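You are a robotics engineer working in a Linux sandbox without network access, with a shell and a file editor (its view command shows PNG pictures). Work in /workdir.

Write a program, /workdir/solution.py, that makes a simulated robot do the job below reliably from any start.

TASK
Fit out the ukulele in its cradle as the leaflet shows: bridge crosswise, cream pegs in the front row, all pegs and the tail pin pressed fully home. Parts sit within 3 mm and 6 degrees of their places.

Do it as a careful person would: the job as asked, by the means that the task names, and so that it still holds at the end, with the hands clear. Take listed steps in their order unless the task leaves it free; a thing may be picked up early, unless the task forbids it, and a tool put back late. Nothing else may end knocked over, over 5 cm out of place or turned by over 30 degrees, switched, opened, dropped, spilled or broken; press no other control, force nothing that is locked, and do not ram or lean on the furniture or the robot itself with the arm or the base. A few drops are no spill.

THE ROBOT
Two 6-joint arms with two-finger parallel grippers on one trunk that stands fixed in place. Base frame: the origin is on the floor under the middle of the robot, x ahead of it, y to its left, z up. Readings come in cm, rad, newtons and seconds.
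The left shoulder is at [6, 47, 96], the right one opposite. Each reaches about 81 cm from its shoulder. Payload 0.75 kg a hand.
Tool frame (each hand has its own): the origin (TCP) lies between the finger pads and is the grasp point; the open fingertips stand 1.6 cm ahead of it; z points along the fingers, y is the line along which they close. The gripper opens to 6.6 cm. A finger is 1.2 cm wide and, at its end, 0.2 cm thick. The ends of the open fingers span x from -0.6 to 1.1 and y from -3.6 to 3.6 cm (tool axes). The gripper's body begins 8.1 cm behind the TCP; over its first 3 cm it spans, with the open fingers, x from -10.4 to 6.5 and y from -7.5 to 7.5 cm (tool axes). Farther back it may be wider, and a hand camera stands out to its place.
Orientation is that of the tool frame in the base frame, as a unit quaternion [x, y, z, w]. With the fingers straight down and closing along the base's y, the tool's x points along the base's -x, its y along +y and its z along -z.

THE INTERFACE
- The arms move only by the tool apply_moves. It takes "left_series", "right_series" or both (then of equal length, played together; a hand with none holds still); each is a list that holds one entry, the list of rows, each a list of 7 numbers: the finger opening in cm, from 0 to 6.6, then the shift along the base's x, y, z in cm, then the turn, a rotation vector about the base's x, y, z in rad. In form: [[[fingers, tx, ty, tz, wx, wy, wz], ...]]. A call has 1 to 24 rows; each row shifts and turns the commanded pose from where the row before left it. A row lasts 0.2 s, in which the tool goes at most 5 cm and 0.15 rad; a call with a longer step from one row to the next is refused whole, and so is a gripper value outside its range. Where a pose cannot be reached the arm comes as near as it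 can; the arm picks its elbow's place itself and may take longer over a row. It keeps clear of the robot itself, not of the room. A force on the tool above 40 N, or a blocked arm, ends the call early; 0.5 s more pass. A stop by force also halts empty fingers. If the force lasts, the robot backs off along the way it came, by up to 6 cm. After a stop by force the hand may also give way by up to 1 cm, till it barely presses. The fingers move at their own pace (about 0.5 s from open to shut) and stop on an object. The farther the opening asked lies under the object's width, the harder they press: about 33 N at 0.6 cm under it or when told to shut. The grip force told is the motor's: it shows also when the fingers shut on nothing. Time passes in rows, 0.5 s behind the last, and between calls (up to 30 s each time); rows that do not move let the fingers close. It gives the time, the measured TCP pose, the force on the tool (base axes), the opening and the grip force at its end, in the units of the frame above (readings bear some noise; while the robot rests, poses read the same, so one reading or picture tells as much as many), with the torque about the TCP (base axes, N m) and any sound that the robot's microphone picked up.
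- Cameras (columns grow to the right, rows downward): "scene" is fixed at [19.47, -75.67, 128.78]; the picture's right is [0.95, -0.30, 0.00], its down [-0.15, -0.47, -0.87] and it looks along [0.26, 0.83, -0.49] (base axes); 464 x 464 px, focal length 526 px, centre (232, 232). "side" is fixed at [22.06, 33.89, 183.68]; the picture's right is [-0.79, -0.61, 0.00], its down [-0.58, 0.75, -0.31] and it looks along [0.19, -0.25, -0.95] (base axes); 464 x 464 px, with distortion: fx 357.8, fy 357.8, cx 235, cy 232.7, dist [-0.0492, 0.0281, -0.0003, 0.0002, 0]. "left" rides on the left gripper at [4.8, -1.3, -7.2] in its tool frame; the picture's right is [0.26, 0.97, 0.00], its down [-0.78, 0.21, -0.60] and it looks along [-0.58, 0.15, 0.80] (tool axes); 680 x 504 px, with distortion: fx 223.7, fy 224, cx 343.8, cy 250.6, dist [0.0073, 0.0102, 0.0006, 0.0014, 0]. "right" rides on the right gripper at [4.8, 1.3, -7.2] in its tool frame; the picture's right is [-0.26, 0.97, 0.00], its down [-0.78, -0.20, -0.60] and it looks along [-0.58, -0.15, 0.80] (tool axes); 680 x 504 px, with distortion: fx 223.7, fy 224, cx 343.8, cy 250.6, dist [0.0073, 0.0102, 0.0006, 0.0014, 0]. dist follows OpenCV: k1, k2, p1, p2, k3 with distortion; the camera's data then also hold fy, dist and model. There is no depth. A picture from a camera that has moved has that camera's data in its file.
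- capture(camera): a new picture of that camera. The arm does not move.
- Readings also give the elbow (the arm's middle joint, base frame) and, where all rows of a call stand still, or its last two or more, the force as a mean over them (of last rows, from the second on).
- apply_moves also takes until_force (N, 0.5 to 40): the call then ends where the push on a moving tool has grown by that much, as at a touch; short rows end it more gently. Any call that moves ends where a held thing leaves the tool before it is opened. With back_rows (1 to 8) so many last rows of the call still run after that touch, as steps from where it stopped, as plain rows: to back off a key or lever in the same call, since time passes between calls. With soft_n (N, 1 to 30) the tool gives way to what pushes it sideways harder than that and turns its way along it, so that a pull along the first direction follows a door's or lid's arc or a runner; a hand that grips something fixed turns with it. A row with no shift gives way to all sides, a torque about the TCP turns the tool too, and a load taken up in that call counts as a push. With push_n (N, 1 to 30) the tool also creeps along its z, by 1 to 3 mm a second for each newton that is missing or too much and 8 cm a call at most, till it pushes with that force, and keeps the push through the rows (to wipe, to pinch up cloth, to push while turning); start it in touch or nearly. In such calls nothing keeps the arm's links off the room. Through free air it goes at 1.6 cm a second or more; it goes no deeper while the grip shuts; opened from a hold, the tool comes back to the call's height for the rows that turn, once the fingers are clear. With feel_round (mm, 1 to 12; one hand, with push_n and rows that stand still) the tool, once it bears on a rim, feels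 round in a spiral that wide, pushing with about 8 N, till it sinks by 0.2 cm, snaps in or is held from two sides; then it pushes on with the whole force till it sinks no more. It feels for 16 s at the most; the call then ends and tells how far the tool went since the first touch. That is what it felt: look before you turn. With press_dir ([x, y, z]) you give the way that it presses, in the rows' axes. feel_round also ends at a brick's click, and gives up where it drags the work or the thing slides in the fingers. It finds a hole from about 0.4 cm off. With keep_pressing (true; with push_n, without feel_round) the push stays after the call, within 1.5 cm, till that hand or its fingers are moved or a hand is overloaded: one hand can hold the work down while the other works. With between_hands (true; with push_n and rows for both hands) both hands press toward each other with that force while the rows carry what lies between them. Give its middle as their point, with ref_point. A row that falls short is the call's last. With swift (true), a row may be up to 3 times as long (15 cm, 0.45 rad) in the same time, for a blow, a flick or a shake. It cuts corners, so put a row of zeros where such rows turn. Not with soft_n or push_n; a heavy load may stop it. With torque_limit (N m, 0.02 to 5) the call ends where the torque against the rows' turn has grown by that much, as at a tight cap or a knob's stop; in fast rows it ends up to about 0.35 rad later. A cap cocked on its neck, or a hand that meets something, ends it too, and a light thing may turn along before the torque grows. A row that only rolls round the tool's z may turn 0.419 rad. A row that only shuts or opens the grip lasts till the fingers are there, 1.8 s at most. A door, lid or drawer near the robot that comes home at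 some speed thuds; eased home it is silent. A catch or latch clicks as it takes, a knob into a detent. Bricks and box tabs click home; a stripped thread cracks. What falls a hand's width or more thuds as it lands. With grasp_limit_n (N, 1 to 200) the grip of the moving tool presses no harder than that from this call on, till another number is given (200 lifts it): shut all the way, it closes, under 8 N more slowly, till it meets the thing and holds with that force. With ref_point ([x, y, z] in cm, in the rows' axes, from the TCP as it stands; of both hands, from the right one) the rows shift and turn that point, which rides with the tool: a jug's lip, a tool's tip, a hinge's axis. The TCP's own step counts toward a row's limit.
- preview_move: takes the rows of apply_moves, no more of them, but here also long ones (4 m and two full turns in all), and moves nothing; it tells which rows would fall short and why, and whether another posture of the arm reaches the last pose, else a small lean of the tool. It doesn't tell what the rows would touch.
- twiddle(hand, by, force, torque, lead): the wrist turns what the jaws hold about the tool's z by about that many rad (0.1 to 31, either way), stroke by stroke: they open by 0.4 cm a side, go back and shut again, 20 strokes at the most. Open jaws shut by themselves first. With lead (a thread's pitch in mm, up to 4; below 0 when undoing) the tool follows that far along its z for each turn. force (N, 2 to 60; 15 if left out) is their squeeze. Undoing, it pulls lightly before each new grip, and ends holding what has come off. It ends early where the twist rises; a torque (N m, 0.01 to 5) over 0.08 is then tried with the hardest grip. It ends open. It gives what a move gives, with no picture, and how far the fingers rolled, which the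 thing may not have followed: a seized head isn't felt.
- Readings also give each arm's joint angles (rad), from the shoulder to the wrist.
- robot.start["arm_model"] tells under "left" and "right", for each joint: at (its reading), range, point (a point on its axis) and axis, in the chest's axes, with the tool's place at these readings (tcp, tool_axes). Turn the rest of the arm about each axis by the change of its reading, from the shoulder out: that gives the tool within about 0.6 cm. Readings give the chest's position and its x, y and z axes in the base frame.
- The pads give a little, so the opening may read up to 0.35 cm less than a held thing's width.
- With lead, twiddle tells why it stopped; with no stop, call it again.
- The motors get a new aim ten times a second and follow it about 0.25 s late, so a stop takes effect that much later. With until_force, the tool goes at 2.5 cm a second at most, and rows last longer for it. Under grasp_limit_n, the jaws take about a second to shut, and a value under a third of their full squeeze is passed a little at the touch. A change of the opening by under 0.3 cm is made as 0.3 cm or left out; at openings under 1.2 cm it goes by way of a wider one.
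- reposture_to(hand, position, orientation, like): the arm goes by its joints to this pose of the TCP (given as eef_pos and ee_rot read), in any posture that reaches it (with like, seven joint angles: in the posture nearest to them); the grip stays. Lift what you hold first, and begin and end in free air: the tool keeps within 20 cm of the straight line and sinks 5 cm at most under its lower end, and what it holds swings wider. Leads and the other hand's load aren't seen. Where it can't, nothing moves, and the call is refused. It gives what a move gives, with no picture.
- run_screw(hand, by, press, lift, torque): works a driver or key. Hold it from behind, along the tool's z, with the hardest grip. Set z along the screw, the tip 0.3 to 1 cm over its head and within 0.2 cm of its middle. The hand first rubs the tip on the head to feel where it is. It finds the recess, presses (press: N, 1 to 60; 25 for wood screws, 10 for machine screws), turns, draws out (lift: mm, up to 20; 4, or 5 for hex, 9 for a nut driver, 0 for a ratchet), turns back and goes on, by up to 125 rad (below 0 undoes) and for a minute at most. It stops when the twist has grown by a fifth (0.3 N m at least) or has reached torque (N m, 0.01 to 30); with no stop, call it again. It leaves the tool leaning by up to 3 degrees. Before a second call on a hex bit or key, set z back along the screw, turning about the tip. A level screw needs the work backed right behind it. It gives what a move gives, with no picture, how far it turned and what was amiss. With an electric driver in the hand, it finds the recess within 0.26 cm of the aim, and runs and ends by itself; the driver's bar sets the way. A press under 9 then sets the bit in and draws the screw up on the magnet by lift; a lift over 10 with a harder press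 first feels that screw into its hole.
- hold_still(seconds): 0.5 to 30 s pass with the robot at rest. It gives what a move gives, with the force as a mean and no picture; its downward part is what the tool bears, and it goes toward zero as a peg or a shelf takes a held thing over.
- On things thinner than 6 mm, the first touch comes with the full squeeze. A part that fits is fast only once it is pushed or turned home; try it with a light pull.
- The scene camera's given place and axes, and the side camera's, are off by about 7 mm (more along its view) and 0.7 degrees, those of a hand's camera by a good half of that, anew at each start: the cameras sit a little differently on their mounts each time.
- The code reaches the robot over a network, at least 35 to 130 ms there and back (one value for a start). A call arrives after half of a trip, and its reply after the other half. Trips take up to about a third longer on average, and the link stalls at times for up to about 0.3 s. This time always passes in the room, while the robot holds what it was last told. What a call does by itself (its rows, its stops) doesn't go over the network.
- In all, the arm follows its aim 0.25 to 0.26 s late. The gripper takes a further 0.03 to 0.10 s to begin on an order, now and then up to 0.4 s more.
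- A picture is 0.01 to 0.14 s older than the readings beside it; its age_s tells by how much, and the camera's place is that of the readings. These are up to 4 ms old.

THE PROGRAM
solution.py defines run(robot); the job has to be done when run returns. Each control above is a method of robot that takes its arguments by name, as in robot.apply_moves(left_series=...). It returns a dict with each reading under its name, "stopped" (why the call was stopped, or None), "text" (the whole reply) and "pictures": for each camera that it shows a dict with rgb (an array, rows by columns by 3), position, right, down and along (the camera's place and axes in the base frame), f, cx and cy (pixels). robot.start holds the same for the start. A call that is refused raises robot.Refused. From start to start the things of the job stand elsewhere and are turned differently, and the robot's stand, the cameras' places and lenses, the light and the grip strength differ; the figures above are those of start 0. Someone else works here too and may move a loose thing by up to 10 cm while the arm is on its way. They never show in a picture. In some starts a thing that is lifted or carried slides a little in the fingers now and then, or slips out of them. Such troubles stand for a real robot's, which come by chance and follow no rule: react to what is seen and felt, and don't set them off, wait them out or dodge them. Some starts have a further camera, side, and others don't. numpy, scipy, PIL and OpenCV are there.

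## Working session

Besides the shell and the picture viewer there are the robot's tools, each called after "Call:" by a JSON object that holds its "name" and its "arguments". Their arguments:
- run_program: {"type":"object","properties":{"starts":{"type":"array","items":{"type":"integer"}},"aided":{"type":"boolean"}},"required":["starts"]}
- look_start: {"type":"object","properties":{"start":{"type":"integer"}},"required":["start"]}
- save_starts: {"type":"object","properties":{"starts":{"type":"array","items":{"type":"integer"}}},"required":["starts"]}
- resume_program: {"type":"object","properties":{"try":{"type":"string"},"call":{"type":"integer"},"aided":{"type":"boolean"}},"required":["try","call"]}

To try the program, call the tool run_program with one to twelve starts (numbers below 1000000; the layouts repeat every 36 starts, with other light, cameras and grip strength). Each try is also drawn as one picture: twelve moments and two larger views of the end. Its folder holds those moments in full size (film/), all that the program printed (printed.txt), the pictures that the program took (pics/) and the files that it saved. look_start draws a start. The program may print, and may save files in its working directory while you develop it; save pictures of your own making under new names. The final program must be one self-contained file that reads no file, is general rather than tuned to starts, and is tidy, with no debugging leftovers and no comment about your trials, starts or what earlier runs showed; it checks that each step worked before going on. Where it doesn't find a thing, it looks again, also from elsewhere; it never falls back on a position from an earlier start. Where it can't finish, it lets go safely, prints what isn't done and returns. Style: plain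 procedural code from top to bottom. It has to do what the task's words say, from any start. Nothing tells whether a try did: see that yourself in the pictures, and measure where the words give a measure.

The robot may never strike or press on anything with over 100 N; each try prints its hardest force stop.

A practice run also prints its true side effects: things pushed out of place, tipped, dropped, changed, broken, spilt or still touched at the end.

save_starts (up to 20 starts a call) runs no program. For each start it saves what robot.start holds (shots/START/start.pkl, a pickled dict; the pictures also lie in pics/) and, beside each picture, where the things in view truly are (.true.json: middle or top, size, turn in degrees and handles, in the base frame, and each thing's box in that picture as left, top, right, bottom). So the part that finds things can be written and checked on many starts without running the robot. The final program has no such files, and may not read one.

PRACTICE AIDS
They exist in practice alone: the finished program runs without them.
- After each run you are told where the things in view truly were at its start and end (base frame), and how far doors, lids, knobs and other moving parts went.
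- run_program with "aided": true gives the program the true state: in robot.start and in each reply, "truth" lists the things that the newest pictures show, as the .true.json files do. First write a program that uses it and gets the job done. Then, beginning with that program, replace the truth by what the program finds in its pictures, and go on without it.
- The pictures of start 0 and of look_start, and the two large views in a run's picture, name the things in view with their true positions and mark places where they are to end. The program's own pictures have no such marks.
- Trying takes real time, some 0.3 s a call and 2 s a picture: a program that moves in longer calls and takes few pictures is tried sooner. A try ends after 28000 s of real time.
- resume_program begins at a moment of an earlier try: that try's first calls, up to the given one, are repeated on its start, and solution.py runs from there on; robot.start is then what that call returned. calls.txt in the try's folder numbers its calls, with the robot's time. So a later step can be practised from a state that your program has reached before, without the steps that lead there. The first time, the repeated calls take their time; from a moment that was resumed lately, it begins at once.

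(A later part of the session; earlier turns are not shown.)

```bash
cd /workdir && cat src/75_hands.py src/80_job.py dev/hooks.py b.sh eng.py lv.py
```

```text
# ---------------------------------------------------------------- taking and letting go


def apart(A, B):
    twist = twist_to(A, B)
    return np.linalg.norm(twist[:3]), np.linalg.norm(twist[3:]) / DEG


def slackness(part, shift, degrees):
    """The covariance of a held part that may have slid or turned so much between the fingertips."""
    tool = part["on"]["local"]
    cov = spread(shift * np.array([1, 0.25, 1]), degrees * np.array([0.3, 1, 0.5]), tool[:3, :3])
    return lever(cov, place_of(part)[:3, 3] - carry(tool, FINGERTIP))


def held(part):
    return part["on"] is part.get("hand") and part["hand"]["width"] > 0.5 * part["pinched"]


def see_held(world, part):
    """A look at a held part and at what lies under it. False if the part is no longer in the hand."""
    if not held(part):
        return False
    view = look(world, part["hand"])
    if part["host"] is not world["things"]["ukulele"]:
        locate(world, view, part["host"])
    loosen(world, part, slackness(part, 0.015, 0.4))
    any(locate(world, view, part, 0.45, slackness(part, *slack)) for slack in ((0.3, 8), (0.7, 20)))
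    return True


def see_standing(world, arm, part):
    """A look at a part that stands free or in its holder."""
    view, holder = look(world, arm), part["on"]
    part["last"] = place_of(part)[:3, 3]
    if not holder.get("stocked"):
        return review(world, view, part)
    if locate(world, view, holder) | locate(world, view, part):
        return True
    holder.update(stocked=False, local=None)
    return False


def pick(world, part, plan):
    """Takes the part with the planned grip. False if it is not where the plan has it, or is not in the hand afterwards."""
    arm, planned = plan["arm"], place_of(part)
    grip = inv(planned) @ plan["start"] @ plan["grip"]
    call_up(world, arm)
    arm["opening"] = min(plan["width"] + 2 * FINGER_ROOM + 0.2, WIDE_OPEN)
    for height in (5, 1.8):
        travel(world, arm, shifted(place_of(part) @ grip, height * UP))
        if not see_standing(world, arm, part):
            return False
        shift, degrees = apart(planned, place_of(part))
        if shift > 2 or degrees > 12:
            return False
    steer(world, arm, place_of(part) @ grip, 0.18)
    fingers_to(world, arm, 0)
    part.update(handled=True, hand=arm, pinched=plan["width"])
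    off = (inv(arm["local"]) @ place_of(part) @ grip)[:3, 3] * [1, 0, 1]
    put(world, part, arm["local"] @ pose(off) @ inv(grip), np.zeros((6, 6)), arm)
    loosen(world, part, slackness(part, 0.1, 2))
    move(world, arm, shifted(arm["local"], 3 * UP), pace=1.0, free=False)
    return see_held(world, part)


def let_go(world, part, support):
    """Opens the fingers as wide as there is room for, and lifts the hand off the part."""
    arm, heights = part["hand"], widened(height_map(world, part), 0.2)
    relax(world, arm)
    openings = np.minimum(part["pinched"] + np.array([2.5, 1.6, 1.1, 0.7]), WIDE_OPEN)
    roomy = [w for w in openings if headroom(heights, arm["local"][None], *gripper_points(w))[0] > 0]
    put(world, part, place_of(part), spread(0.15, 3), support)
    part["left by"] = inv(place_of(part["host"])) @ arm["local"]
    fingers_to(world, arm, (roomy or openings[-1:])[0])
    move(world, arm, shifted(arm["local"], 3.5 * UP), pace=1.0, free=False)


# ---------------------------------------------------------------- setting a part into its seat

RUN_UP = np.array([0.6, 0, 0, 0, 0.8, 0.8]) * DEG
WAIST, SHOULDER, PITCH, ROLL = 0, 1, 4, 5


def seat_of(part, lift=0.0):
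    """The part's seat, turned the way round that is nearest to how the part is now."""
    seat = place_of(part["host"]) @ part["seat"]
    yaw = heading(inv(seat) @ place_of(part))
    return seat @ pose(lift * UP) @ spin("z", yaw if part["alike"] <= 15 else part["alike"] * round(yaw / part["alike"]))


def standing_over(part, goal):
    """How high the points of the part's foot are over where they would be at the goal, and how far aside at the most."""
    misses = carry(inv(goal) @ place_of(part), part["foot"]) - part["foot"]
    return misses[:, 2], np.linalg.norm(misses[:, :2], axis=1).max()


def joint_rates(part):
    """How a held part shifts, and turns about the vertical, with each joint."""
    arm = part["hand"]
    points, axes = skeleton(arm["links"], arm["q"])[1:]
    return np.c_[np.cross(axes, place_of(part)[:3, 3] - misreading(arm)[:3] - points), axes[:, 2]].T


def trim(world, part, goal):
    """Sets waist and wrist so that the shoulder alone will bring the held part down on the goal.
    A joint stops a little differently each time, so each takes run-ups till it stands right."""
    arm, joints = part["hand"], [WAIST, SHOULDER, PITCH, ROLL]
    turning = 0 if part["alike"] <= 15 else np.linalg.norm(part["foot"], axis=1).max()
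    for attempt in range(14):
        rates, change = joint_rates(part), np.zeros(6)
        change[joints] = np.linalg.solve(rates[:, joints], twist_to(place_of(part), goal)[[0, 1, 2, 5]])
        landing = rates - np.outer(rates[:, SHOULDER], rates[2] / rates[2, SHOULDER])
        off = np.abs(change) * np.linalg.norm(landing.T * [1, 1, 1, turning], axis=1) > part["leeway"] * (1 + attempt / 8)
        if not off.any():
            break
        end, run_up = arm["q"] + off * change.clip(-3 * DEG, 3 * DEG), off * RUN_UP * np.where(rates[2] > 1, -1, 1)
        if not follow(world, arm, [end - share * run_up for share in (1, 1, 2 / 3, 1 / 3, 0)]):
            break


def sink(world, part, by):
    """Lowers a held part by the shoulder alone, or raises it."""
    arm = part["hand"]
    end = arm["q"] - np.eye(6)[SHOULDER] * by / joint_rates(part)[2, SHOULDER]
    return follow(world, arm, np.linspace(arm["q"], end, 4)[1:], free=False)


def enter(world, part):
    """Pecks at the seat with the held part, looking before and after each peck, till its whole foot is in."""
    arm, pecks = part["hand"], 0
    for _ in range(70):
        if not see_held(world, part):
            return False
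        mouth = seat_of(part, part["depth"])
        heights, aside = standing_over(part, mouth)
        if heights.max() < -part["entry"] and aside < 0.35:
            return True
        if heights.min() < 0.15:
            move(world, arm, shifted(arm["local"], (0.55 - heights.min()) * UP), pace=0.4, free=False)
            regain(world, arm)
        elif aside > 0.45 or heights.max() > 1.1 or np.ptp(heights) > 0.12 or apart(mouth, place_of(part))[1] > 2:
            regain(world, arm)
            steer(world, arm, shifted(mouth, 0.55 * UP) @ inv(part["local"]), 0.25)
        else:
            angle, radius = 2.4 * pecks, 0.035 * np.sqrt(max(pecks - 2, 0))
            trim(world, part, shifted(mouth, [radius * np.cos(angle), radius * np.sin(angle), -0.03]))
            for depth in (0.1, 0.25):
                if standing_over(part, mouth)[0].max() > -part["entry"] - 0.03:
                    sink(world, part, standing_over(part, mouth)[0].max() + part["entry"] + depth)
            pecks += 1
    return False


def proud(part):
    return standing_over(part, seat_of(part))[0].max()


def push_in(world, part):
    """Takes a part that has entered its seat down to the bottom."""
    for newtons in part["pushes"]:
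        move(world, part["hand"], seat_of(part, -0.1) @ inv(part["local"]), pace=0.3, free=False, newtons=newtons)
        if not see_held(world, part) or proud(part) < part["home"]:
            break


def inspect(world, view, part):
    """Measures how high and how straight a part sits in its seat. False if it does not show there."""
    if part["host"] is not world["things"]["ukulele"]:
        locate(world, view, part["host"])
    T = seat_of(part, np.clip(standing_over(part, seat_of(part))[0].mean(), 0, part["depth"]))
    put(world, part, T, spread([0.03, 0.03, 0.2], [2, 2, 8 if part["alike"] <= 15 else 0.5]), part["host"])
    return locate(world, view, part)


def at_home(part):
    return proud(part) < part["home"] and lean(inv(seat_of(part)) @ place_of(part)) < 4


def overlook(world, part):
    """Brings the hand that left a part back over it."""
    call_up(world, part["hand"])
    travel(world, part["hand"], shifted(place_of(part["host"]) @ part["left by"], 3.5 * UP))


def press(world, part, newtons):
    """Presses on top of a part with the shut fingers."""
    arm = part["hand"]
    axes = arm["local"][:3, :3]
    tip = axes @ (FINGERTIP - [np.clip(8 * axes[2, 0], -0.45, 0.45), 0, 0])
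    top = corners_of(part["form"])[:, 2].max()
    regain(world, arm)
    arm["opening"] = 0
    for gap in (1.2, 0.4):
        steer(world, arm, pose(carry(place_of(part), top * UP) + gap * UP - tip, axes), 0.12)
        look(world, arm)
    move(world, arm, pose(carry(seat_of(part), top * UP) - tip, axes), pace=0.3, free=False, newtons=newtons)
    relax(world, arm)
    arm["opening"] = min(part["pinched"] + 1.5, WIDE_OPEN)
    move(world, arm, shifted(arm["local"], 2.5 * UP), pace=1.0, free=False)


def make_sure(world, part):
    """Checks that a part that the hand stands over is home, and presses it while it is in its seat but too high."""
    for newtons in (*part["presses"], None):
        if not inspect(world, look(world, part["hand"]), part):
            return False
        if at_home(part) or newtons is None or standing_over(part, seat_of(part))[0].min() > part["depth"] - 0.1:
            return at_home(part)
        press(world, part, newtons)


def install(world, part, goal):
    """Carries the held part to its seat, sets it in and lets go. False if it did not get in."""
    travel(world, part["hand"], shifted(goal, (part["depth"] + 1.8) * UP) @ inv(part["local"]), part)
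    if not enter(world, part):
        return False
    push_in(world, part)
    let_go(world, part, part["host"])
    return True


# ---------------------------------------------------------------- setting a part down on the table


def bare_spots(world, arm, part):
    """Places in the middle of the table with room for the part, by a fresh picture."""
    call_up(world, arm)
    travel(world, arm, pointing(arm, *STATIONS[arm["name"]][1]))
    view, level = look(world, arm), place_of(world["things"]["table"])[2, 3]
    spots = np.array([(x, y, level) for x in range(30, 56, 2) for y in range(-24, 25, 2)])
    room = np.linalg.norm(part["foot"], axis=1).max() + 2.2
    rings = np.vstack([at_height(circle(radius, n=16), 0) for radius in np.arange(0.3, room + 0.5, 0.5)])
    return spots[lookup(paint_map(view, PAINT["table"]), project(view, spots[:, None] + rings), cv2.BORDER_CONSTANT).mean(1) > 0.97]


def plan_relay(world, part, seats):
    """The best plan to stand the part on the table somewhere from where a hand takes it well to its seat."""
    nearest = min(world["arms"], key=lambda arm: np.linalg.norm(arm["links"]["shoulder"] - place_of(part)[:3, 3]))
    spots = bare_spots(world, nearest, part)
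    best = dict(cost=np.inf)
    while len(spots):
        spot = spots[np.argmin(np.linalg.norm(spots[:, :2] - [42, 0], axis=1))]
        spots = spots[np.linalg.norm(spots - spot, axis=1) > 5]
        for yaw in range(0, part["alike"], 45):
            T = pose(spot) @ spin("z", yaw)
            plan = plan_transfer(world, part, twins(part, T))
            if plan["cost"] < best["cost"]:
                plan["cost"] += plan_transfer(world, part, seats, T)["cost"]
                best = min(best, plan, key=lambda plan: plan["cost"])
    return dict(best, relay=True)


def set_down(world, part, goal):
    """Stands the held part on the table at the goal."""
    arm, table = part["hand"], world["things"]["table"]
    travel(world, arm, shifted(goal, 2 * UP) @ inv(part["local"]), part)
    for gap in (0.8, 0.6):
        if not see_held(world, part):
            return False
        steer(world, arm, shifted(goal, (place_of(table)[2, 3] + gap - goal[2, 3]) * UP) @ inv(part["local"]), 0.25)
    for _ in range(6):
        before = place_of(part)[2, 3]
        sink(world, part, 0.4)
        if before - place_of(part)[2, 3] < 0.1 and before < place_of(table)[2, 3] + 0.35:
            break
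    let_go(world, part, table)
    return review(world, look(world, arm), part)


# ---------------------------------------------------------------- the job

AWKWARD = 12.0


def missing(world):
    return [thing for thing in world["things"].values() if not known(thing)]


def find(world, part):
    """Looks for a part round where it last was, then over the whole table."""
    if "last" in part:
        arm = min(world["arms"], key=lambda arm: np.linalg.norm(arm["links"]["shoulder"] - part["last"]))
        for dx, dy, z in ((-4, 0, 88), (-9, 7, 91), (-9, -7, 91), (-14, 0, 94), (3, 0, 92)):
            call_up(world, arm)
            arm["opening"] = WIDE_OPEN
            travel(world, arm, pointing(arm, part["last"][0] + dx, part["last"][1] + dy, z, 5))
            take_stock(world, look(world, arm))
            if known(part):
                return True
    for jitter in (0, 3, -3):
        survey(world, lambda arm, k: known(part), jitter)
    return known(part)


def fit_part(world, part):
    """Takes a part to its seat, by way of the table if no one grip will do, and starts anew when it goes astray."""
    for _ in range(8):
        if not known(part) and not find(world, part):
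            return False
        seats = twins(part, place_of(part["host"]) @ part["seat"] @ pose(0.2 * UP))
        plan = plan_transfer(world, part, seats)
        if plan["cost"] > AWKWARD:
            relay = plan_relay(world, part, seats)
            plan = relay if relay["cost"] + AWKWARD / 2 < plan["cost"] else plan
        if plan["cost"] > HOPELESS:
            return False
        if not pick(world, part, plan):
            pass
        elif "relay" in plan:
            set_down(world, part, plan["goal"])
        elif install(world, part, plan["goal"]) and make_sure(world, part):
            return True
        if part["on"] is plan["arm"]:
            part.update(last=place_of(part)[:3, 3], local=None, on=None)
            fingers_to(world, plan["arm"], WIDE_OPEN)
    return False


def run(robot):
    world = set_up(robot)
    for arm in world["arms"]:
        regain(world, arm)
    survey(world, lambda arm, k: k >= 3 and (arm["name"] == "left" or not missing(world)))
    for part in world["parts"]:
        part["done"] = part["host"].get("done", True) and fit_part(world, part)
    for arm in world["arms"]:
        park(world, arm)
    undone = [part["name"] for part in world["parts"] if not part["done"]]
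    print("Not done: " + ", ".join(undone) if undone else "The ukulele is fitted out.")


import pickle, time, traceback
LOG, MOVES, CLOCK, BUDGET = [], [], [0.0], dict(looks=260, wall=2400)
_look, _fit, _run = look, fit, run
OUT = open("log.txt", "w")
def fmt(a):
    return " ".join(str(np.round(x, 2).tolist() if isinstance(x, np.ndarray) else round(float(x), 2) if isinstance(x, (float, np.floating)) else x) for x in a)
def say(*a):
    OUT.write("%d " % (len(LOG) - 1) + fmt(a) + "\n"); OUT.flush()
def snapshot(world):
    return {n: place_of(t) for n, t in world["things"].items() if known(t)}
def close_log(world):
    if LOG and "after" not in LOG[-1]:
        LOG[-1]["after"] = snapshot(world); LOG[-1]["cam"] = LOG[-1].pop("view")["pose"]
        pickle.dump(LOG[-1], open("look%03d.pkl" % (len(LOG) - 1), "wb")); LOG[-1] = dict(after=0)
class Spy:
    def __init__(s, robot): s.robot, s.start, s.Refused, s.calls = robot, robot.start, robot.Refused, 0
    def __getattr__(s, name):
        def call(**k):
            r = getattr(s.robot, name)(**k); s.last = r; s.calls += 1; CLOCK[0] = r.get("time", CLOCK[0])
            extra = {k: v for k, v in r.items() if not k.startswith(("left_", "right_", "chest")) and k not in ("text", "pictures", "time", "truth", "taken", "stops so far") and "allow a turn" not in k and v is not None}
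            if extra: say("call", s.calls, name, str(extra)[:300])
            return r
        return call
def look(world, arm):
    close_log(world)
    if len(LOG) > BUDGET["looks"] or time.time() - T0 > BUDGET["wall"]: raise RuntimeError("budget")
    LOG.append(dict(fits=[], hand=arm["name"], width=arm["width"], before=snapshot(world), call=world["robot"].calls))
    view = _look(world, arm); r = world["robot"].last
    pic = dict(r["pictures"][arm["name"]]); pic["rgb"] = cv2.imencode(".png", pic["rgb"])[1]
    LOG[-1].update(picture=pic, view=view, q=arm["q"], truth=r.get("truth"))
    return view
def fit(view, form, T, cov, others=(), start=None, tries=3):
    f = _fit(view, form, T, cov, others, start, tries)
    if LOG and "fits" in LOG[-1]:
        kind = [k for k, v in KINDS.items() if v["form"] is form]
        LOG[-1]["fits"].append((kind[0] if kind else "fingers", T, cov, f))
    return f
_send = send
def send(world, arm, aims, **o):
    close_log(world)
    r = _send(world, arm, aims, **o); arm["force"] = np.array(world["robot"].last[arm["name"] + "_contact_force"])
    return r
def shares():
    return " ".join("%s %.2f/%d" % (k[:3], f["share"], f["count"]) for k, _, _, f in LOG[-1].get("fits", [])[-3:])
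_follow = follow
def follow(world, arm, path, free=True, newtons=0):
    rec = dict(hand=arm["name"], q0=arm["q"], aim0=arm["aim"], path=np.array(path), lags=arm["lags"].copy(), free=free, newtons=newtons, look=len(LOG), astray=arm["astray"])
    r = _follow(world, arm, path, free, newtons)
    MOVES.append(dict(rec, q=arm["q"], aim=arm["aim"], ran=r, force=arm["force"], links=arm["links"]))
    return r
def where(part):
    if not known(part) or not known(part["host"]): return ["?"]
    d = twist_to(seat_of(part, part["depth"]), place_of(part))
    return [d[:3], (d[3:] / DEG).round(1)]
def traced(name, tell):
    inner = globals()[name]
    def outer(world, *a, **k):
        c = world["robot"].calls; r = inner(world, *a, **k); say(name, *tell(r, world["robot"].calls - c, *a)); return r
    globals()[name] = outer
traced("see_held", lambda r, n, p: [*where(p), "F", p["hand"]["force"].round(0).astype(int), "w", p["hand"]["width"], (inv(p["hand"]["local"]) @ place_of(p))[:3, 3], shares()])
traced("see_standing", lambda r, n, a, p: [r, place_of(p)[:3, 3] if known(p) else None, shares()])
traced("trim", lambda r, n, p, g: [n, *where(p)])
traced("sink", lambda r, n, p, by: [by, *where(p)])
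traced("inspect", lambda r, n, v, p: [p["name"], r, "proud", proud(p), *where(p), shares()])
traced("press", lambda r, n, p, f: [f])
traced("pick", lambda r, n, p, pl: [p["name"], r, pl["arm"]["name"], "cost", pl["cost"], "w", pl["width"], "tilt", np.arcsin(-(pl["goal"] @ pl["grip"])[2, 0]) / DEG, "relay" in pl])
traced("set_down", lambda r, n, p, g: [r, g[:3, 3], place_of(p)[:3, 3] if known(p) else None, lean(place_of(p)) if known(p) else None, shares()])
traced("find", lambda r, n, p: [p["name"], r, *([place_of(p)[:3, 3], lean(place_of(p))] if r else [])])
traced("survey", lambda r, n, *a: [n])
traced("fit_part", lambda r, n, p: ["=====", p["name"], r, n, "calls; now", WORLD[0]["robot"].calls, "t", CLOCK[0], "cpu", time.process_time(), "wall", time.time() - T0])
WORLD, T0, _set_up = [], time.time(), set_up
def set_up(robot):
    WORLD.append(_set_up(Spy(robot))); return WORLD[0]
def run(robot):
    try: _run(robot)
    except Exception: print(traceback.format_exc()[-900:])
    close_log(WORLD[0]); pickle.dump(MOVES, open("moves.pkl", "wb"))
    print(len(LOG), "looks", WORLD[0]["robot"].calls, "calls", round(CLOCK[0]), "s; wall", round(time.time() - T0))
#!/bin/bash
cd /workdir; cat src/*.py "$@" > solution.py; python3 -m pyflakes solution.py 2>/dev/null | head; python3 -c "import ast;ast.parse(open('solution.py').read())"
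import sys,glob,time; sys.path.insert(0,'/workdir')
for _f in sorted(glob.glob('/workdir/src/[0-7]*.py')): exec(compile(open(_f).read(),_f,'exec'))
from dv import *
np.set_printoptions(precision=3,suppress=True,linewidth=170)
def vw(p):
    v=read_picture(p); R,t=camof(p); u,_,w=np.linalg.svd(R); v['pose']=pose(t,u@w); return v
def draw(v,placed,others=(),sc=2,reach=2,im=None,gamma=1):
    if im is None: im=cv2.resize((255*(v["rgb"]/255)**gamma).clip(0,255).astype(np.uint8),None,fx=sc,fy=sc,interpolation=cv2.INTER_CUBIC)
    s=edge_samples(v,placed,others,step=max(1.2,5/sc))
    if len(s['pixels']):
        o,q=find_edges(v,s,reach)
        for p,oo,qq in zip(s['pixels'],o,q):
            c=(0,255,255) if qq>0.25 and abs(oo)<1 else (255,0,255)
            cv2.circle(im,tuple(int(x) for x in np.round(((p+0.5)*sc-0.5)*16)),10,c,-1,cv2.LINE_AA,4)
    return im
def cropat(v,im,P,r,sc,size=400):
    c=(project(v,np.array(P,float))*sc).astype(int); R=int(r*sc); c=np.clip(c,0,[im.shape[1],im.shape[0]])
    im=np.pad(im,((R,R),(R,R),(0,0))); return cv2.resize(im[c[1]:c[1]+2*R,c[0]:c[0]+2*R][::-1,::-1],(size,size),interpolation=cv2.INTER_AREA)
def ortho2(v,xr,yr,z,s,T=np.eye(4)):
    ys=np.arange(yr[1],yr[0],-1/s); xs=np.arange(xr[1],xr[0],-1/s)
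    Y,X=np.meshgrid(ys,xs); P=carry(T,np.stack([X,Y,0*X+z],-1)); uv=project(v,P).astype(np.float32)
    uv[carry(inv(v['pose']),P)[...,2]<0.5]=-9
    return cv2.remap(v['rgb'],uv,None,cv2.INTER_CUBIC).clip(0,255).astype(np.uint8)
from scipy.spatial import cKDTree
def ba(build,P,free,items,reaches=(4,3,2,2),psig=0.5,say=True,eps=0.02):
    """items: list of dict(view, T, cov, others, [tie]); build(P)->shape (or build(P,item)). Refines P and each T."""
    P=dict(P); P0=dict(P); n=len(free)
    for it in items: it.setdefault('T0',it['T'].copy())
    for reach in reaches:
        H=np.eye(n)/psig**2; g=np.array([(P0[k]-P[k])/psig**2 for k in free]); keep=[]; res=[]
        bb=(lambda P,it:build(P,it)) if build.__code__.co_argcount==2 else None
        if not bb: base=build(P); pert=[build({**P,k:P[k]+eps}) for k in free]
        for it in items:
            v=it['view'];T=it['T']
            if bb: base=bb(P,it); pert=[bb({**P,k:P[k]+eps},it) for k in free]
            s=edge_samples(v,[(base,T)],it.get('others',()),step=2)
            if len(s['pixels'])<8: keep.append(None); continue
            o,q=find_edges(v,s,reach); J=np.einsum('ni,nij->nj',s['outward'],pixel_rates(v,s['points'],T[:3,3]))
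            K=np.zeros((len(o),n))
            for j,f in enumerate(pert):
                s2=edge_samples(v,[(f,T)],(),step=0.5,margin=0.5)
                dd,ii=cKDTree(np.c_[s2['pixels'],3*s2['outward']]).query(np.c_[s['pixels'],3*s['outward']])
                K[:,j]=np.where(dd<2.5,((s2['pixels'][ii]-s['pixels'])*s2['outward'][ii]).sum(1)/eps,0)
            keep.append((J,K,o,q*s['weight'],np.linalg.inv(it['cov']),twist_to(it['T0'],T)))
        dp=np.zeros(n); dts=[np.zeros(6) for _ in items]
        for sc in np.geomspace(0.6*reach,0.25*reach,6):
            Hh=H.copy();gg=g.copy();tmp=[];res=[]
            for kk,dt in zip(keep,dts):
                if kk is None: tmp.append(None); continue
                J,K,o,w0,pr,gone=kk; r=o-J@dt-K@dp; w=w0/(1+(r/sc)**2)**2; res.append(r[w0>0.1])
                A=(J.T*w)@J+pr;B=(J.T*w)@K;a=(J.T*w)@o-pr@gone;Ai=np.linalg.inv(A)
                Hh+=(K.T*w)@K-B.T@Ai@B;gg+=(K.T*w)@o-B.T@Ai@a;tmp.append((Ai,B,a))
            dp=np.linalg.solve(Hh,gg); dts=[np.zeros(6) if t is None else t[0]@(t[2]-t[1]@dp) for t in tmp]
        for k,x in zip(free,dp): P[k]+=x
        for it,dt in zip(items,dts): it['T']=twisted(it['T'],dt)
        if say: print('reach',reach,'mad',np.median(abs(np.concatenate(res))).round(3),len(np.concatenate(res)))
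    sd=np.sqrt(np.diag(np.linalg.inv(Hh)))
    print(', '.join(f'{k}={P[k]:.3f}({s:.3f})' for k,s in zip(free,sd)))
    return P
import json
class Fake:
    def __init__(s,start): s.start=start
    def capture(s,camera): return dict(pictures={camera:s.next})
def truth(st):
    out={}
    for f in glob.glob(f'/workdir/shots/{st}/pics/*.true.json'):
        for t in json.load(open(f))['things']: out[t['name'],tuple(t['centre'])]=t
    return list(out.values())
"""lv.py RUN looks... [r=radius px] [c=thing to centre on] [raw] [full]"""
from eng import *
def load(run,k):
    d=pickle.load(open(glob.glob(f'/workdir/runs/{int(run):03d}_*/look{k:03d}.pkl')[0] if '_' not in str(run) else f'/workdir/runs/{run}/look{k:03d}.pkl','rb'))
    d['picture']['rgb']=cv2.imdecode(d['picture']['rgb'],1); v=read_picture(d['picture']); v['pose']=d['cam']; v['fingers']=fingers_shape(d['width']); return d,v
def kind(n): return n if n in KINDS else n[:-2]
def placed(d,key='after'): return [(KINDS[kind(n)]['form'],T) for n,T in d[key].items() if kind(n) in KINDS]
if __name__=='__main__':
    o=dict(a.split('=') for a in sys.argv[2:] if '=' in a); ims=[]; ks=[int(a) for a in sys.argv[2:] if a.isdigit()]
    for k in ks:
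        d,v=load(sys.argv[1],k); A=d['after'][d['hand']]; r=int(o.get('r',45)); sc=1 if 'full' in sys.argv else max(2,int(240/r))
        im=draw(v,[] if 'raw' in sys.argv else placed(d)+[(v['fingers'],A)],sc=sc,gamma=float(o.get('g',0.8)))
        P=d['after'][o['c'].replace('_',' ')][:3,3] if 'c' in o else carry(A,[0.6,0,3])
        ims.append(im[::-1,::-1] if 'full' in sys.argv else cropat(v,im,P,r,sc,int(o.get('s',380))))
    mont(ims,int(o.get('n',3 if 'full' in sys.argv else 5)),'/workdir/v/a.png',0.85 if 'full' in sys.argv else 1,ks)
```

```bash
cd /workdir && sed -n 18,62p src/35_things.py; cat dv.py | head -40; ls runs | tail -5; ls runs/014_start12 | grep -v look | head -20
```

```text
def ukulele_shape():
    edges = [marks(mirrored(HALF_BODY), -0.1, 4, "orange", "table", 0.3, -1), marks(mirrored(HALF_BODY), -2.5, 4, "orange", "any", 0.1, 1),
             marks(circle(0.43, 0, TAIL_HOLE, 16), 0, 0.85, "ink", "orange"), marks(oblong(3.66, 0.87, 0, NUT_SLOT), 0, 0.85, "ink", "orange", 0.5),
             marks(circle(5.05, n=48), 0, 0.5, "any", "orange", 0.3, -1)]
    for k in range(36):
        angles, radii = (10 * k + np.array([-4.18, 0, 4.18])) * DEG, np.array([5.47, 6.59, 5.47])
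        edges.append(marks(np.c_[radii * np.cos(angles), radii * np.sin(angles)], 0, 0.5, "ink", "orange", closed=False))
    edges += [marks(circle(0.435, x, y, 16), 0, 0.85, "ink", "orange") for x in PEG_ROWS.values() for y in PEG_COLUMNS]
    edges += [marks(circle(1.45, x, y), 0, 1.5, "any", "orange", 0.5, -1) for x, y in MEDALLION_PITS]
    solids = [prism(mirrored(HALF_BODY[a:b]) * [0.97, 1], -2.5, -0.1, "orange", 0) for a, b in ((15, 19), (0, 16), (18, 27))]
    solids += [prism(circle(4.6), -1, -0.09, "ink", 0)] + [lathe([(0.3, 0), (0.3, 0.66), (0.19, 0.9)], "cream", 1, 0, y) for y in DOWELS]
    return shape(solids, edges)


def fingers_shape(width):
    """The two fingers at that opening, in the tool's frame."""
    wedge = np.array([(0.84, 0, 1.6), (-0.165, 0, 1.6), (0.84, 0.18, 1.6), (-0.165, 0.18, 1.6), (1.9, 0.55, -3.75), (1.9, 2.55, -3.75),
                      (-2.69, 0.71, -5.45), (-2.69, 2.85, -5.45), (1.57, 0.7, -5.45), (1.57, 2.5, -5.45)])
    bulge = [(1.77, -3.8), (2.27, -4.3), (2.52, -4.85), (2.42, -5.45), (1.8, -5.85), (1.8, -9), (-2.8, -9), (-2.8, -5.3), (-0.3, -3.8)]
    root = np.array([(x, y, z) for x, z in bulge for y in (0.15 - 0.1 * z, 2.6)])
    return shape([solid(points * [1, side, 1] + [0, side * width / 2, 0], "black", weight)
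                  for side in (-1, 1) for points, weight in ((wedge, 1), (root, 0))])


def peg_shape(paint):
    return shape([lathe([(0.3, 0), (0.4, 0.15), (0.4, 1.35)], paint, 0.2), lathe([(0.675, 1.35), (0.675, 1.56)], paint), lathe([(0.36, 1.56), (0.36, 2.39)], paint),
                  lathe([(0.64, 2.39), (0.8, 2.57), (0.8, 3.62), (0.54, 3.9)], paint)])


def pin_shape():
    return shape([lathe([(0.3, 0), (0.4, 0.15), (0.4, 1.35)], "brass", 0.3), lathe([(0.68, 1.35), (0.68, 1.6)], "brass"),
                  lathe([(0.68, 1.7), (0.9, 2.0), (0.9, 2.85), (0.565, 3.2)], "brass")])


def medallion_shape():
    angles = np.arange(7, 18) * np.pi / 6
    petal = np.c_[0.72 + 0.45 * np.cos(angles), 0.26 * np.sin(angles)]
    return shape([prism(circle(0.9), 1.3, 1.401, "petal", 0), lathe([(1.4, 0), (1.4, 1.2), (1.23, 1.4)], "teal", 0.5)],
                 [marks(petal @ about(2, k * np.pi / 3)[:2, :2], 1.4, 0.5, "petal", closed=False) for k in range(6)])


def soundboard_shape():
    return shape([prism(oblong(5.4, 1.8), 0.6, 1.8, "brown", 1.5), prism(circle(5, n=48), 0, 0.6, "wood", 0.7)],
                 [marks(oblong(4.47, 0.48), 1.8, 0.48, "ink", weight=0.5)])
import pickle,sys,numpy as np,cv2
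def mont(ims,cols,out,sc=1,labels=None):
    h=max(i.shape[0] for i in ims);w=max(i.shape[1] for i in ims);h=int(h*sc);w=int(w*sc)
    W=np.zeros((h*((len(ims)+cols-1)//cols),w*cols,3),np.uint8)
    for k,i in enumerate(ims):
        i=cv2.resize(np.ascontiguousarray(i),(int(i.shape[1]*sc),int(i.shape[0]*sc)),interpolation=cv2.INTER_CUBIC if sc>1 else cv2.INTER_AREA)
        if labels: cv2.putText(i,str(labels[k]),(3,14),0,0.5,(255,255,0),1)
        W[k//cols*h:k//cols*h+i.shape[0],k%cols*w:k%cols*w+i.shape[1]]=i
    cv2.imwrite(out,W[...,::-1])
from scipy.spatial.transform import Rotation as Rot
def camof(p):
    return np.array([p['right'],p['down'],p['along']]).T.copy(), np.array(p['position'],float)
def proj(p,R,t,X):
    c=(X-t)@R; z=np.maximum(c[...,2],1e-3); x=c[...,0]/z; y=c[...,1]/z
    k1,k2,p1,p2,k3=p.get('dist',[0]*5); r2=np.minimum(x*x+y*y,9); f=1+k1*r2+k2*r2*r2
    return np.stack([p['f']*(x*f+2*p1*x*y+p2*(r2+2*x*x))+p['cx'], p.get('fy',p['f'])*(y*f+p1*(r2+2*y*y)+2*p2*x*y)+p['cy']],-1)
def ortho(p,R,t,xr,yr,z,s,off=0.0):
    # picture: right = -y, up = +x
    ys=np.arange(yr[1],yr[0],-1/s); xs=np.arange(xr[1],xr[0],-1/s)
    Y,X=np.meshgrid(ys,xs); P=np.stack([X,Y,0*X+z],-1); uv=proj(p,R,t,P).astype(np.float32)-off
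    return cv2.remap(p['rgb'],uv[...,0],uv[...,1],cv2.INTER_CUBIC)
def grid(im,xr,yr,s,step=5):
    im=im.copy()
    for y in range(int(np.ceil(yr[0])),int(yr[1])+1):
        u=int(round((yr[1]-y)*s))
        if y%step==0: cv2.line(im,(u,0),(u,14),(255,255,255),1); cv2.putText(im,str(y),(u+2,24),0,0.4,(255,255,255),1)
        else: cv2.line(im,(u,0),(u,6),(255,255,255),1)
    for x in range(int(np.ceil(xr[0])),int(xr[1])+1):
        v=int(round((xr[1]-x)*s))
        if x%step==0: cv2.line(im,(0,v),(14,v),(255,255,255),1); cv2.putText(im,str(x),(16,v+4),0,0.4,(255,255,255),1)
        else: cv2.line(im,(0,v),(6,v),(255,255,255),1)
    return im
011_start12
012_start15
013_start15
014_start12
015_start12
calls.txt
film
film.png
l.txt
log.txt
m.txt
moves.pkl
pics
printed.txt
solution.py
```

View /workdir/start0/pics/000_scene.png

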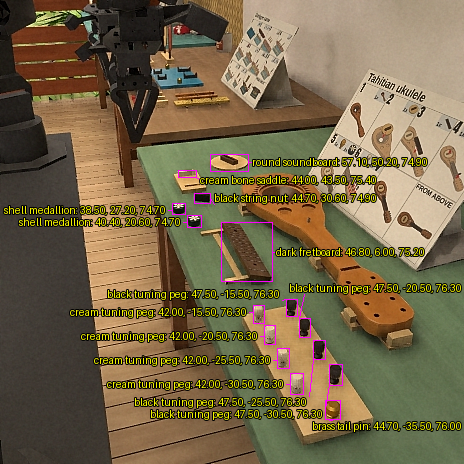

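```bash
cd /workdir && wc -l runs/014_start12/log.txt runs/014_start12/m.txt && sed -n 1,45p runs/014_start12/log.txt | cut -c1-190; grep -n "=====" runs/014_start12/log.txt | cut -c1-150
```

```text
  4593 runs/014_start12/log.txt
  1715 runs/014_start12/m.txt
  6308 total
-1 call 3 apply_moves {"right joints allow a turn about the tool's z of": [2.967, -2.967]}
-1 call 4 apply_moves {"left joints allow a turn about the tool's z of": [3.316, -2.618]}
0 call 5 capture {'taken': ''}
0 call 6 apply_moves {"left joints allow a turn about the tool's z of": [3.491, -2.618]}
1 call 7 capture {'taken': ''}
1 call 8 apply_moves {"left joints allow a turn about the tool's z of": [3.142, -2.793]}
2 call 9 capture {'taken': ''}
2 call 10 apply_moves {"left joints allow a turn about the tool's z of": [2.967, -2.967]}
2 call 12 apply_moves {"right joints allow a turn about the tool's z of": [2.618, -3.491]}
3 call 13 capture {'taken': ''}
3 call 14 apply_moves {"right joints allow a turn about the tool's z of": [2.618, -3.491]}
4 call 15 capture {'taken': ''}
4 call 16 apply_moves {"right joints allow a turn about the tool's z of": [2.793, -3.142]}
5 call 17 capture {'taken': ''}
5 survey 15
5 call 18 apply_moves {"right joints allow a turn about the tool's z of": [2.967, -2.967]}
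5 call 20 apply_moves {"left joints allow a turn about the tool's z of": [4.014, -2.094]}
6 call 21 capture {'taken': ''}
6 see_standing True [49.86, 39.63, 74.1] uku 0.00/0 sou 0.80/342
6 call 22 apply_moves {"left joints allow a turn about the tool's z of": [4.014, -2.094]}
7 call 23 capture {'taken': ''}
7 see_standing True [49.79, 39.65, 74.09] sou 0.79/364 sou 0.45/241 sou 0.79/365
7 call 24 apply_moves {"left joints allow a turn about the tool's z of": [4.189, -1.92]}
7 call 25 apply_moves {"left joints allow a turn about the tool's z of": [4.189, -1.92]}
7 call 26 apply_moves {"left joints allow a turn about the tool's z of": [4.014, -2.094]}
8 call 27 capture {'taken': ''}
8 see_held [-6.19, 32.62, -0.88] [-0.4, 1.1, 9.0] F [2, 0, -9] w 1.7 [1.0, -0.01, 2.51] uku 0.00/0 sou 0.83/323
8 pick soundboard True left cost 2.72 w 1.8 tilt 24.95 False
8 call 28 apply_moves {"left joints allow a turn about the tool's z of": [4.014, -2.094]}
9 call 29 capture {'taken': ''}
9 see_held [0.34, 0.02, 1.56] [0.5, 1.5, 0.5] F [-4, 5, 3] w 1.7 [1.01, -0.01, 2.51] uku 0.95/727 sou 0.84/326
9 call 30 apply_moves {"left joints allow a turn about the tool's z of": [4.014, -1.92]}
10 call 31 capture {'taken': ''}
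10 see_held [0.16, 0.06, 0.69] [-0.3, -0.2, 0.2] F [22, -23, -5] w 1.7 [1.01, -0.01, 2.51] uku 0.94/832 sou 0.82/323
10 call 32 apply_moves {"left joints allow a turn about the tool's z of": [4.014, -1.92]}
10 call 33 apply_moves {"left joints allow a turn about the tool's z of": [4.014, -1.92]}
10 trim 2 [0.06, -0.07, 0.4] [-0.8, -0.2, -0.0]
10 call 34 apply_moves {"left joints allow a turn about the tool's z of": [4.014, -1.92]}
10 sink 0.68 [-0.11, 0.05, -0.06] [-0.5, 0.0, -0.1]
10 call 35 apply_moves {"left joints allow a turn about the tool's z of": [4.014, -1.92]}
10 sink 0.33 [-0.07, 0.03, -0.16] [-0.5, -0.2, -0.1]
11 call 36 capture {'taken': ''}
11 see_held [-0.02, 0.06, -0.11] [-0.2, 0.1, -0.3] F [8, -8, 4] w 1.7 [1.0, -0.01, 2.49] uku 0.95/1029 sou 0.80/314 sou 0.83/318
11 call 37 apply_moves {"left joints allow a turn about the tool's z of": [4.014, -1.92]}
12 call 38 capture {'taken': ''}
72:15 fit_part ===== soundboard True 42 calls; now 59 t 112.4 cpu 14.76 wall 127.56
1023:171 fit_part ===== fretboard False 634 calls; now 693 t 1126.8 cpu 139.42 wall 1461.06
1478:286 fit_part ===== nut False 358 calls; now 1051 t 1745.8 cpu 213.09 wall 2341.23
1650:335 fit_part ===== saddle False 147 calls; now 1198 t 2058.7 cpu 260.74 wall 2724.99
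1730:351 fit_part ===== tail pin True 55 calls; now 1253 t 2160.3 cpu 272.04 wall 2848.52
2757:626 fit_part ===== medallion 1 False 795 calls; now 2048 t 3539.1 cpu 536.46 wall 4721.7
2837:656 fit_part ===== medallion 2 False 75 calls; now 2123 t 3749.9 cpu 602.83 wall 4977.9
2884:667 fit_part ===== black peg 1 True 31 calls; now 2154 t 3810.8 cpu 612.41 wall 5053.13
2923:675 fit_part ===== black peg 2 True 27 calls; now 2181 t 3861.4 cpu 617.96 wall 5118.28
2965:684 fit_part ===== black peg 3 True 28 calls; now 2209 t 3907.9 cpu 623.75 wall 5187.26
3019:696 fit_part ===== black peg 4 True 38 calls; now 2247 t 3966.3 cpu 630.79 wall 5266.87
3058:706 fit_part ===== cream peg 1 False 30 calls; now 2277 t 4045.0 cpu 655.96 wall 5362.61
3984:870 fit_part ===== cream peg 2 True 649 calls; now 2926 t 4990.7 cpu 727.21 wall 6811.85
4498:978 fit_part ===== cream peg 3 False 435 calls; now 3361 t 5446.2 cpu 797.06 wall 7468.51
4591:999 fit_part ===== cream peg 4 False 86 calls; now 3447 t 5556.1 cpu 824.02 wall 7603.03
```

```bash
cd /workdir && cat dev/x3.py; ls runs/015_start12 | head -20; cut -c1-170 runs/015_start12/log.txt | tail -50
```

```text
def run(robot):
    world = set_up(robot); arm = world["arms"][1]; robot = world["robot"]; D = []
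    def rec(tag):
        r = robot.last; D.append(dict(tag=tag, aim=arm["aim"].copy(), q=arm["q"], F=r["right_contact_force"], M=r["right_torque"], t=r["time"], links=arm["links"], qr=r["right_joint angles"]))
    def repost(aim):
        T = tool_at(arm["links"], aim)
        note(world, robot.reposture_to(hand="right", position=T[:3, 3].tolist(), like=np.insert(aim, 2, 0).tolist(), orientation=Rotation.from_matrix(T[:3, :3]).as_quat().tolist())); arm["aim"] = aim
    regain(world, arm)
    T = pointing(arm, 57, -22, 88, 12); move(world, arm, shifted(T, 3 * UP)); move(world, arm, T, pace=1); rec("start")
    print(robot.last["text"])
    for _ in range(5): send(world, arm, [arm["aim"]] * 3); rec("zero")
    for j, step in ((4, 0.15), (0, 0.05), (2, 0.15)):
        for s in [1] * 10 + [-1] * 10:
            send(world, arm, [arm["aim"] + s * step * DEG * np.eye(6)[j]] * 3); rec("step%d" % j)
    base = arm["aim"].copy(); dice = np.random.default_rng(0)
    for j in (4, 0):
        for _ in range(6):
            e = np.eye(6)[j] * DEG
            repost(base - 1.2 * e); rec("rback%d" % j); repost(base + dice.uniform(-0.2, 0.2) * e); rec("rep%d" % j)
    print(robot.last["text"])
    pickle.dump(D, open("x3.pkl", "wb"))
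calls.txt
film
film.png
log.txt
pics
printed.txt
solution.py
x3.pkl
```

```bash
cd /workdir && grep -l feel_round runs/*/solution.py; grep -n "feel_round" runs/*/solution.py | cut -c1-220 | head -20; for d in runs/*; do echo $d $(wc -l < $d/calls.txt); done; ls *.md *.txt 2>/dev/null
```

```text
runs/011_start12/solution.py
runs/011_start12/solution.py:1260:            r = robot.apply_moves(**{arm["name"] + "_series": [[[0, 0, 0, 0, 0, 0, 0]] * 5]}, push_n=15, feel_round=3, press_dir=[0, 0, -1])
runs/003_start0 2
runs/004_start0 30
runs/005_start3 77
runs/006_start15 100
runs/007_start3 109
runs/008_start3 112
runs/009_start3 116
runs/010_start0 22
runs/010_start12 22
runs/010_start26 22
runs/010_start31 21
runs/011_start12 90
runs/012_start15 235
runs/013_start15 162
runs/014_start12 3449
runs/015_start12 92
```

```bash
cd /workdir && sed -n 1225,1290p runs/011_start12/solution.py | cut -c1-200; cut -c1-260 runs/011_start12/printed.txt | tail -40
```

```text
def run(robot):
    world = set_up(robot); th = world["things"]
    for arm in world["arms"]: regain(world, arm)
    survey(world, lambda arm, k: arm["name"] == "left" and k >= 1 or k >= 3)
    say({n: place_of(t)[:3, 3].round(1).tolist() for n, t in th.items() if known(t) and "peg" not in n})
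    for name, method in (("black peg 1", "peck"), ("black peg 2", "feel"), ("cream peg 3", "peck"), ("cream peg 4", "feel")):
        part = th[name]
        seat = lambda: place_of(part["host"]) @ part["seat"]
        plan = plan_transfer(world, part, twins(part, shifted(seat(), 0.2 * UP))); arm = plan["arm"]
        ok = pick(world, part, plan); say(name, method, ok, shares())
        if not ok: continue
        mouth = lambda: squared(part, shifted(seat(), part["depth"] * UP))
        travel(world, arm, shifted(plan["goal"], 3 * UP) @ inv(part["local"]), part)
        see_held(world, part); state("hover", world, part, mouth())
        move(world, arm, shifted(mouth(), 0.5 * UP) @ inv(part["local"]), pace=1.0)
        for _ in range(3):
            see_held(world, part); state("low", world, part, mouth())
            miss = mouth()[:3, 3] + 0.4 * UP - place_of(part)[:3, 3]
            if np.linalg.norm(miss[:2]) < 0.05: break
            move(world, arm, shifted(arm["local"], miss), pace=1.0)
        if method == "peck":
            for _ in range(4):
                miss = mouth()[:3, 3] - 0.5 * UP - place_of(part)[:3, 3]
                move(world, arm, shifted(arm["local"], miss), pace=0.3, free=False)
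                see_held(world, part); state("down", world, part, mouth())
                miss = mouth()[:3, 3] - place_of(part)[:3, 3]
                if miss[2] > 0.2: break
                move(world, arm, shifted(arm["local"], miss + 0.3 * UP), pace=0.3, free=False)
                see_held(world, part); state("up", world, part, mouth())
            miss = seat()[:3, 3] - 0.3 * UP - place_of(part)[:3, 3]
            move(world, arm, shifted(arm["local"], miss * UP), pace=0.3, free=False)
            see_held(world, part); state("deep", world, part, mouth())
        else:
            close_log(world)
            r = robot.apply_moves(**{arm["name"] + "_series": [[[0, 0, 0, 0, 0, 0, 0]] * 5]}, push_n=15, feel_round=3, press_dir=[0, 0, -1])
            note(world, r); arm.update(aim=arm["q"], astray=True); print([l for l in r["text"].split("\n") if not l.startswith(("left", "right", "chest"))])
            see_held(world, part); state("felt", world, part, mouth())
        T = place_of(part)
        fingers_to(world, arm, 2.3)
        put(world, part, T, spread(0.1, 3), part["host"])
        move(world, arm, shifted(arm["local"], 4 * UP), pace=1.0, free=False)
        locate(world, look(world, arm), part); say("left", place_of(part)[:3, 3] - seat()[:3, 3], shares())
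    close_log(world)
{'table': [50.0, 0.0, 74.1], 'left': [35.8, 46.4, 102.0], 'right': [44.0, -35.9, 98.1], 'ukulele': [55.9, 7.3, 77.9], 'rack': [40.0, -40.8, 74.1], 'block': [38.7, 25.1, 74.1], 'soundboard': [49.3, 39.6, 74.1], 'fretboard': [34.5, -9.1, 74.6], 'nut': [43.9, 16.
black peg 1 peck True uku 0.69/360 bla 0.76/37
7 hover [0.13, -0.01, 1.52] tilt [0.73, 0.52] F [-31.0, -9.0, -1.0] w 1.45 in hand [0.91, -0.01, 4.22] uku 0.85/278 bla 0.68/38
8 low [-0.13, 0.11, 0.36] tilt [-0.14, -0.04] F [32.0, 10.0, -3.0] w 1.45 in hand [0.92, -0.01, 4.23] uku 0.85/311 bla 0.69/34
9 low [-0.1, 0.17, 0.31] tilt [-0.48, -0.05] F [-5.0, -0.0, 1.0] w 1.45 in hand [0.93, -0.01, 4.23] uku 0.85/307 bla 0.70/35
10 low [-0.07, 0.13, 0.29] tilt [-0.62, 0.06] F [-11.0, -3.0, 1.0] w 1.45 in hand [0.94, -0.01, 4.24] uku 0.88/328 bla 0.67/33
11 down [-0.07, 0.04, -0.49] tilt [-1.16, -0.15] F [8.0, 3.0, 7.0] w 1.45 in hand [0.96, -0.02, 4.24] uku 0.84/288 bla 0.92/36
12 deep [-0.05, 0.05, -1.18] tilt [-1.95, -0.22] F [14.0, 4.0, 14.0] w 1.45 in hand [0.98, -0.01, 4.23] uku 0.83/289 bla 0.91/41
left [-0.05, 0.04, 0.13] uku 0.82/326 bla 0.86/43
black peg 2 feel True uku 0.77/184 bla 0.65/36
17 hover [-0.27, 0.04, 1.84] tilt [0.05, -0.08] F [-21.0, -5.0, 0.0] w 1.43 in hand [0.9, -0.04, 4.28] uku 0.86/271 bla 0.66/29
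18 low [0.13, -0.03, 0.56] tilt [-0.38, 0.27] F [-17.0, -3.0, 3.0] w 1.43 in hand [0.88, -0.04, 4.32] uku 0.82/259 bla 0.63/29 bla 0.67/30
19 low [-0.09, 0.01, 0.34] tilt [0.44, 1.82] F [25.0, 5.0, -3.0] w 1.43 in hand [0.91, -0.04, 4.36] uku 0.87/267 bla 0.64/28 bla 0.61/27
20 low [0.1, 0.55, 0.52] tilt [-2.14, -9.17] F [-21.0, -4.0, 0.0] w 1.43 in hand [0.4, -0.03, 4.31] uku 0.87/273 bla 0.51/24 bla 0.69/29
['time: 126.7', 'the right tool went since the first touch: [-0.16, -0.42, -0.52]']
21 felt [0.71, 1.81, 1.5] tilt [-7.15, -47.16] F [-18.0, -5.0, 13.0] w 1.43 in hand [-1.88, -0.08, 2.75] bla 0.20/9 bla 0.60/25 bla 0.61/25
left [0.71, 1.81, 2.85] uku 0.81/228 bla 0.00/0
cream peg 3 peck False uku 0.49/156 cre 0.54/29
cream peg 4 feel True uku 0.00/0 cre 0.53/31 cre 0.61/35
28 hover [-0.61, 0.0, 1.5] tilt [1.76, 1.32] F [5.0, 1.0, 7.0] w 1.43 in hand [0.97, 0.06, 4.17] uku 0.90/286 cre 0.76/47
29 low [-0.13, 0.0, 0.31] tilt [0.31, 0.34] F [5.0, 1.0, 5.0] w 1.43 in hand [0.99, 0.06, 4.12] uku 0.84/280 cre 0.79/49
30 low [-0.24, -0.1, 0.27] tilt [0.72, 0.51] F [-16.0, -3.0, 0.0] w 1.43 in hand [1.0, 0.07, 4.09] uku 0.84/280 cre 0.79/48
31 low [-0.13, 0.02, 0.35] tilt [1.07, 0.47] F [-18.0, -4.0, 1.0] w 1.43 in hand [1.0, 0.06, 4.08] uku 0.85/277 cre 0.77/47
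['time: 188.5', 'the right tool went since the first touch: [0.09, -0.01, -0.64]']
32 felt [-0.05, 0.03, -0.95] tilt [4.76, -0.09] F [-8.0, 1.0, 13.0] w 1.43 in hand [1.04, 0.06, 4.06] uku 0.80/273 cre 0.80/45
left [-0.01, -0.01, 0.41] uku 0.73/231 cre 0.98/52
```

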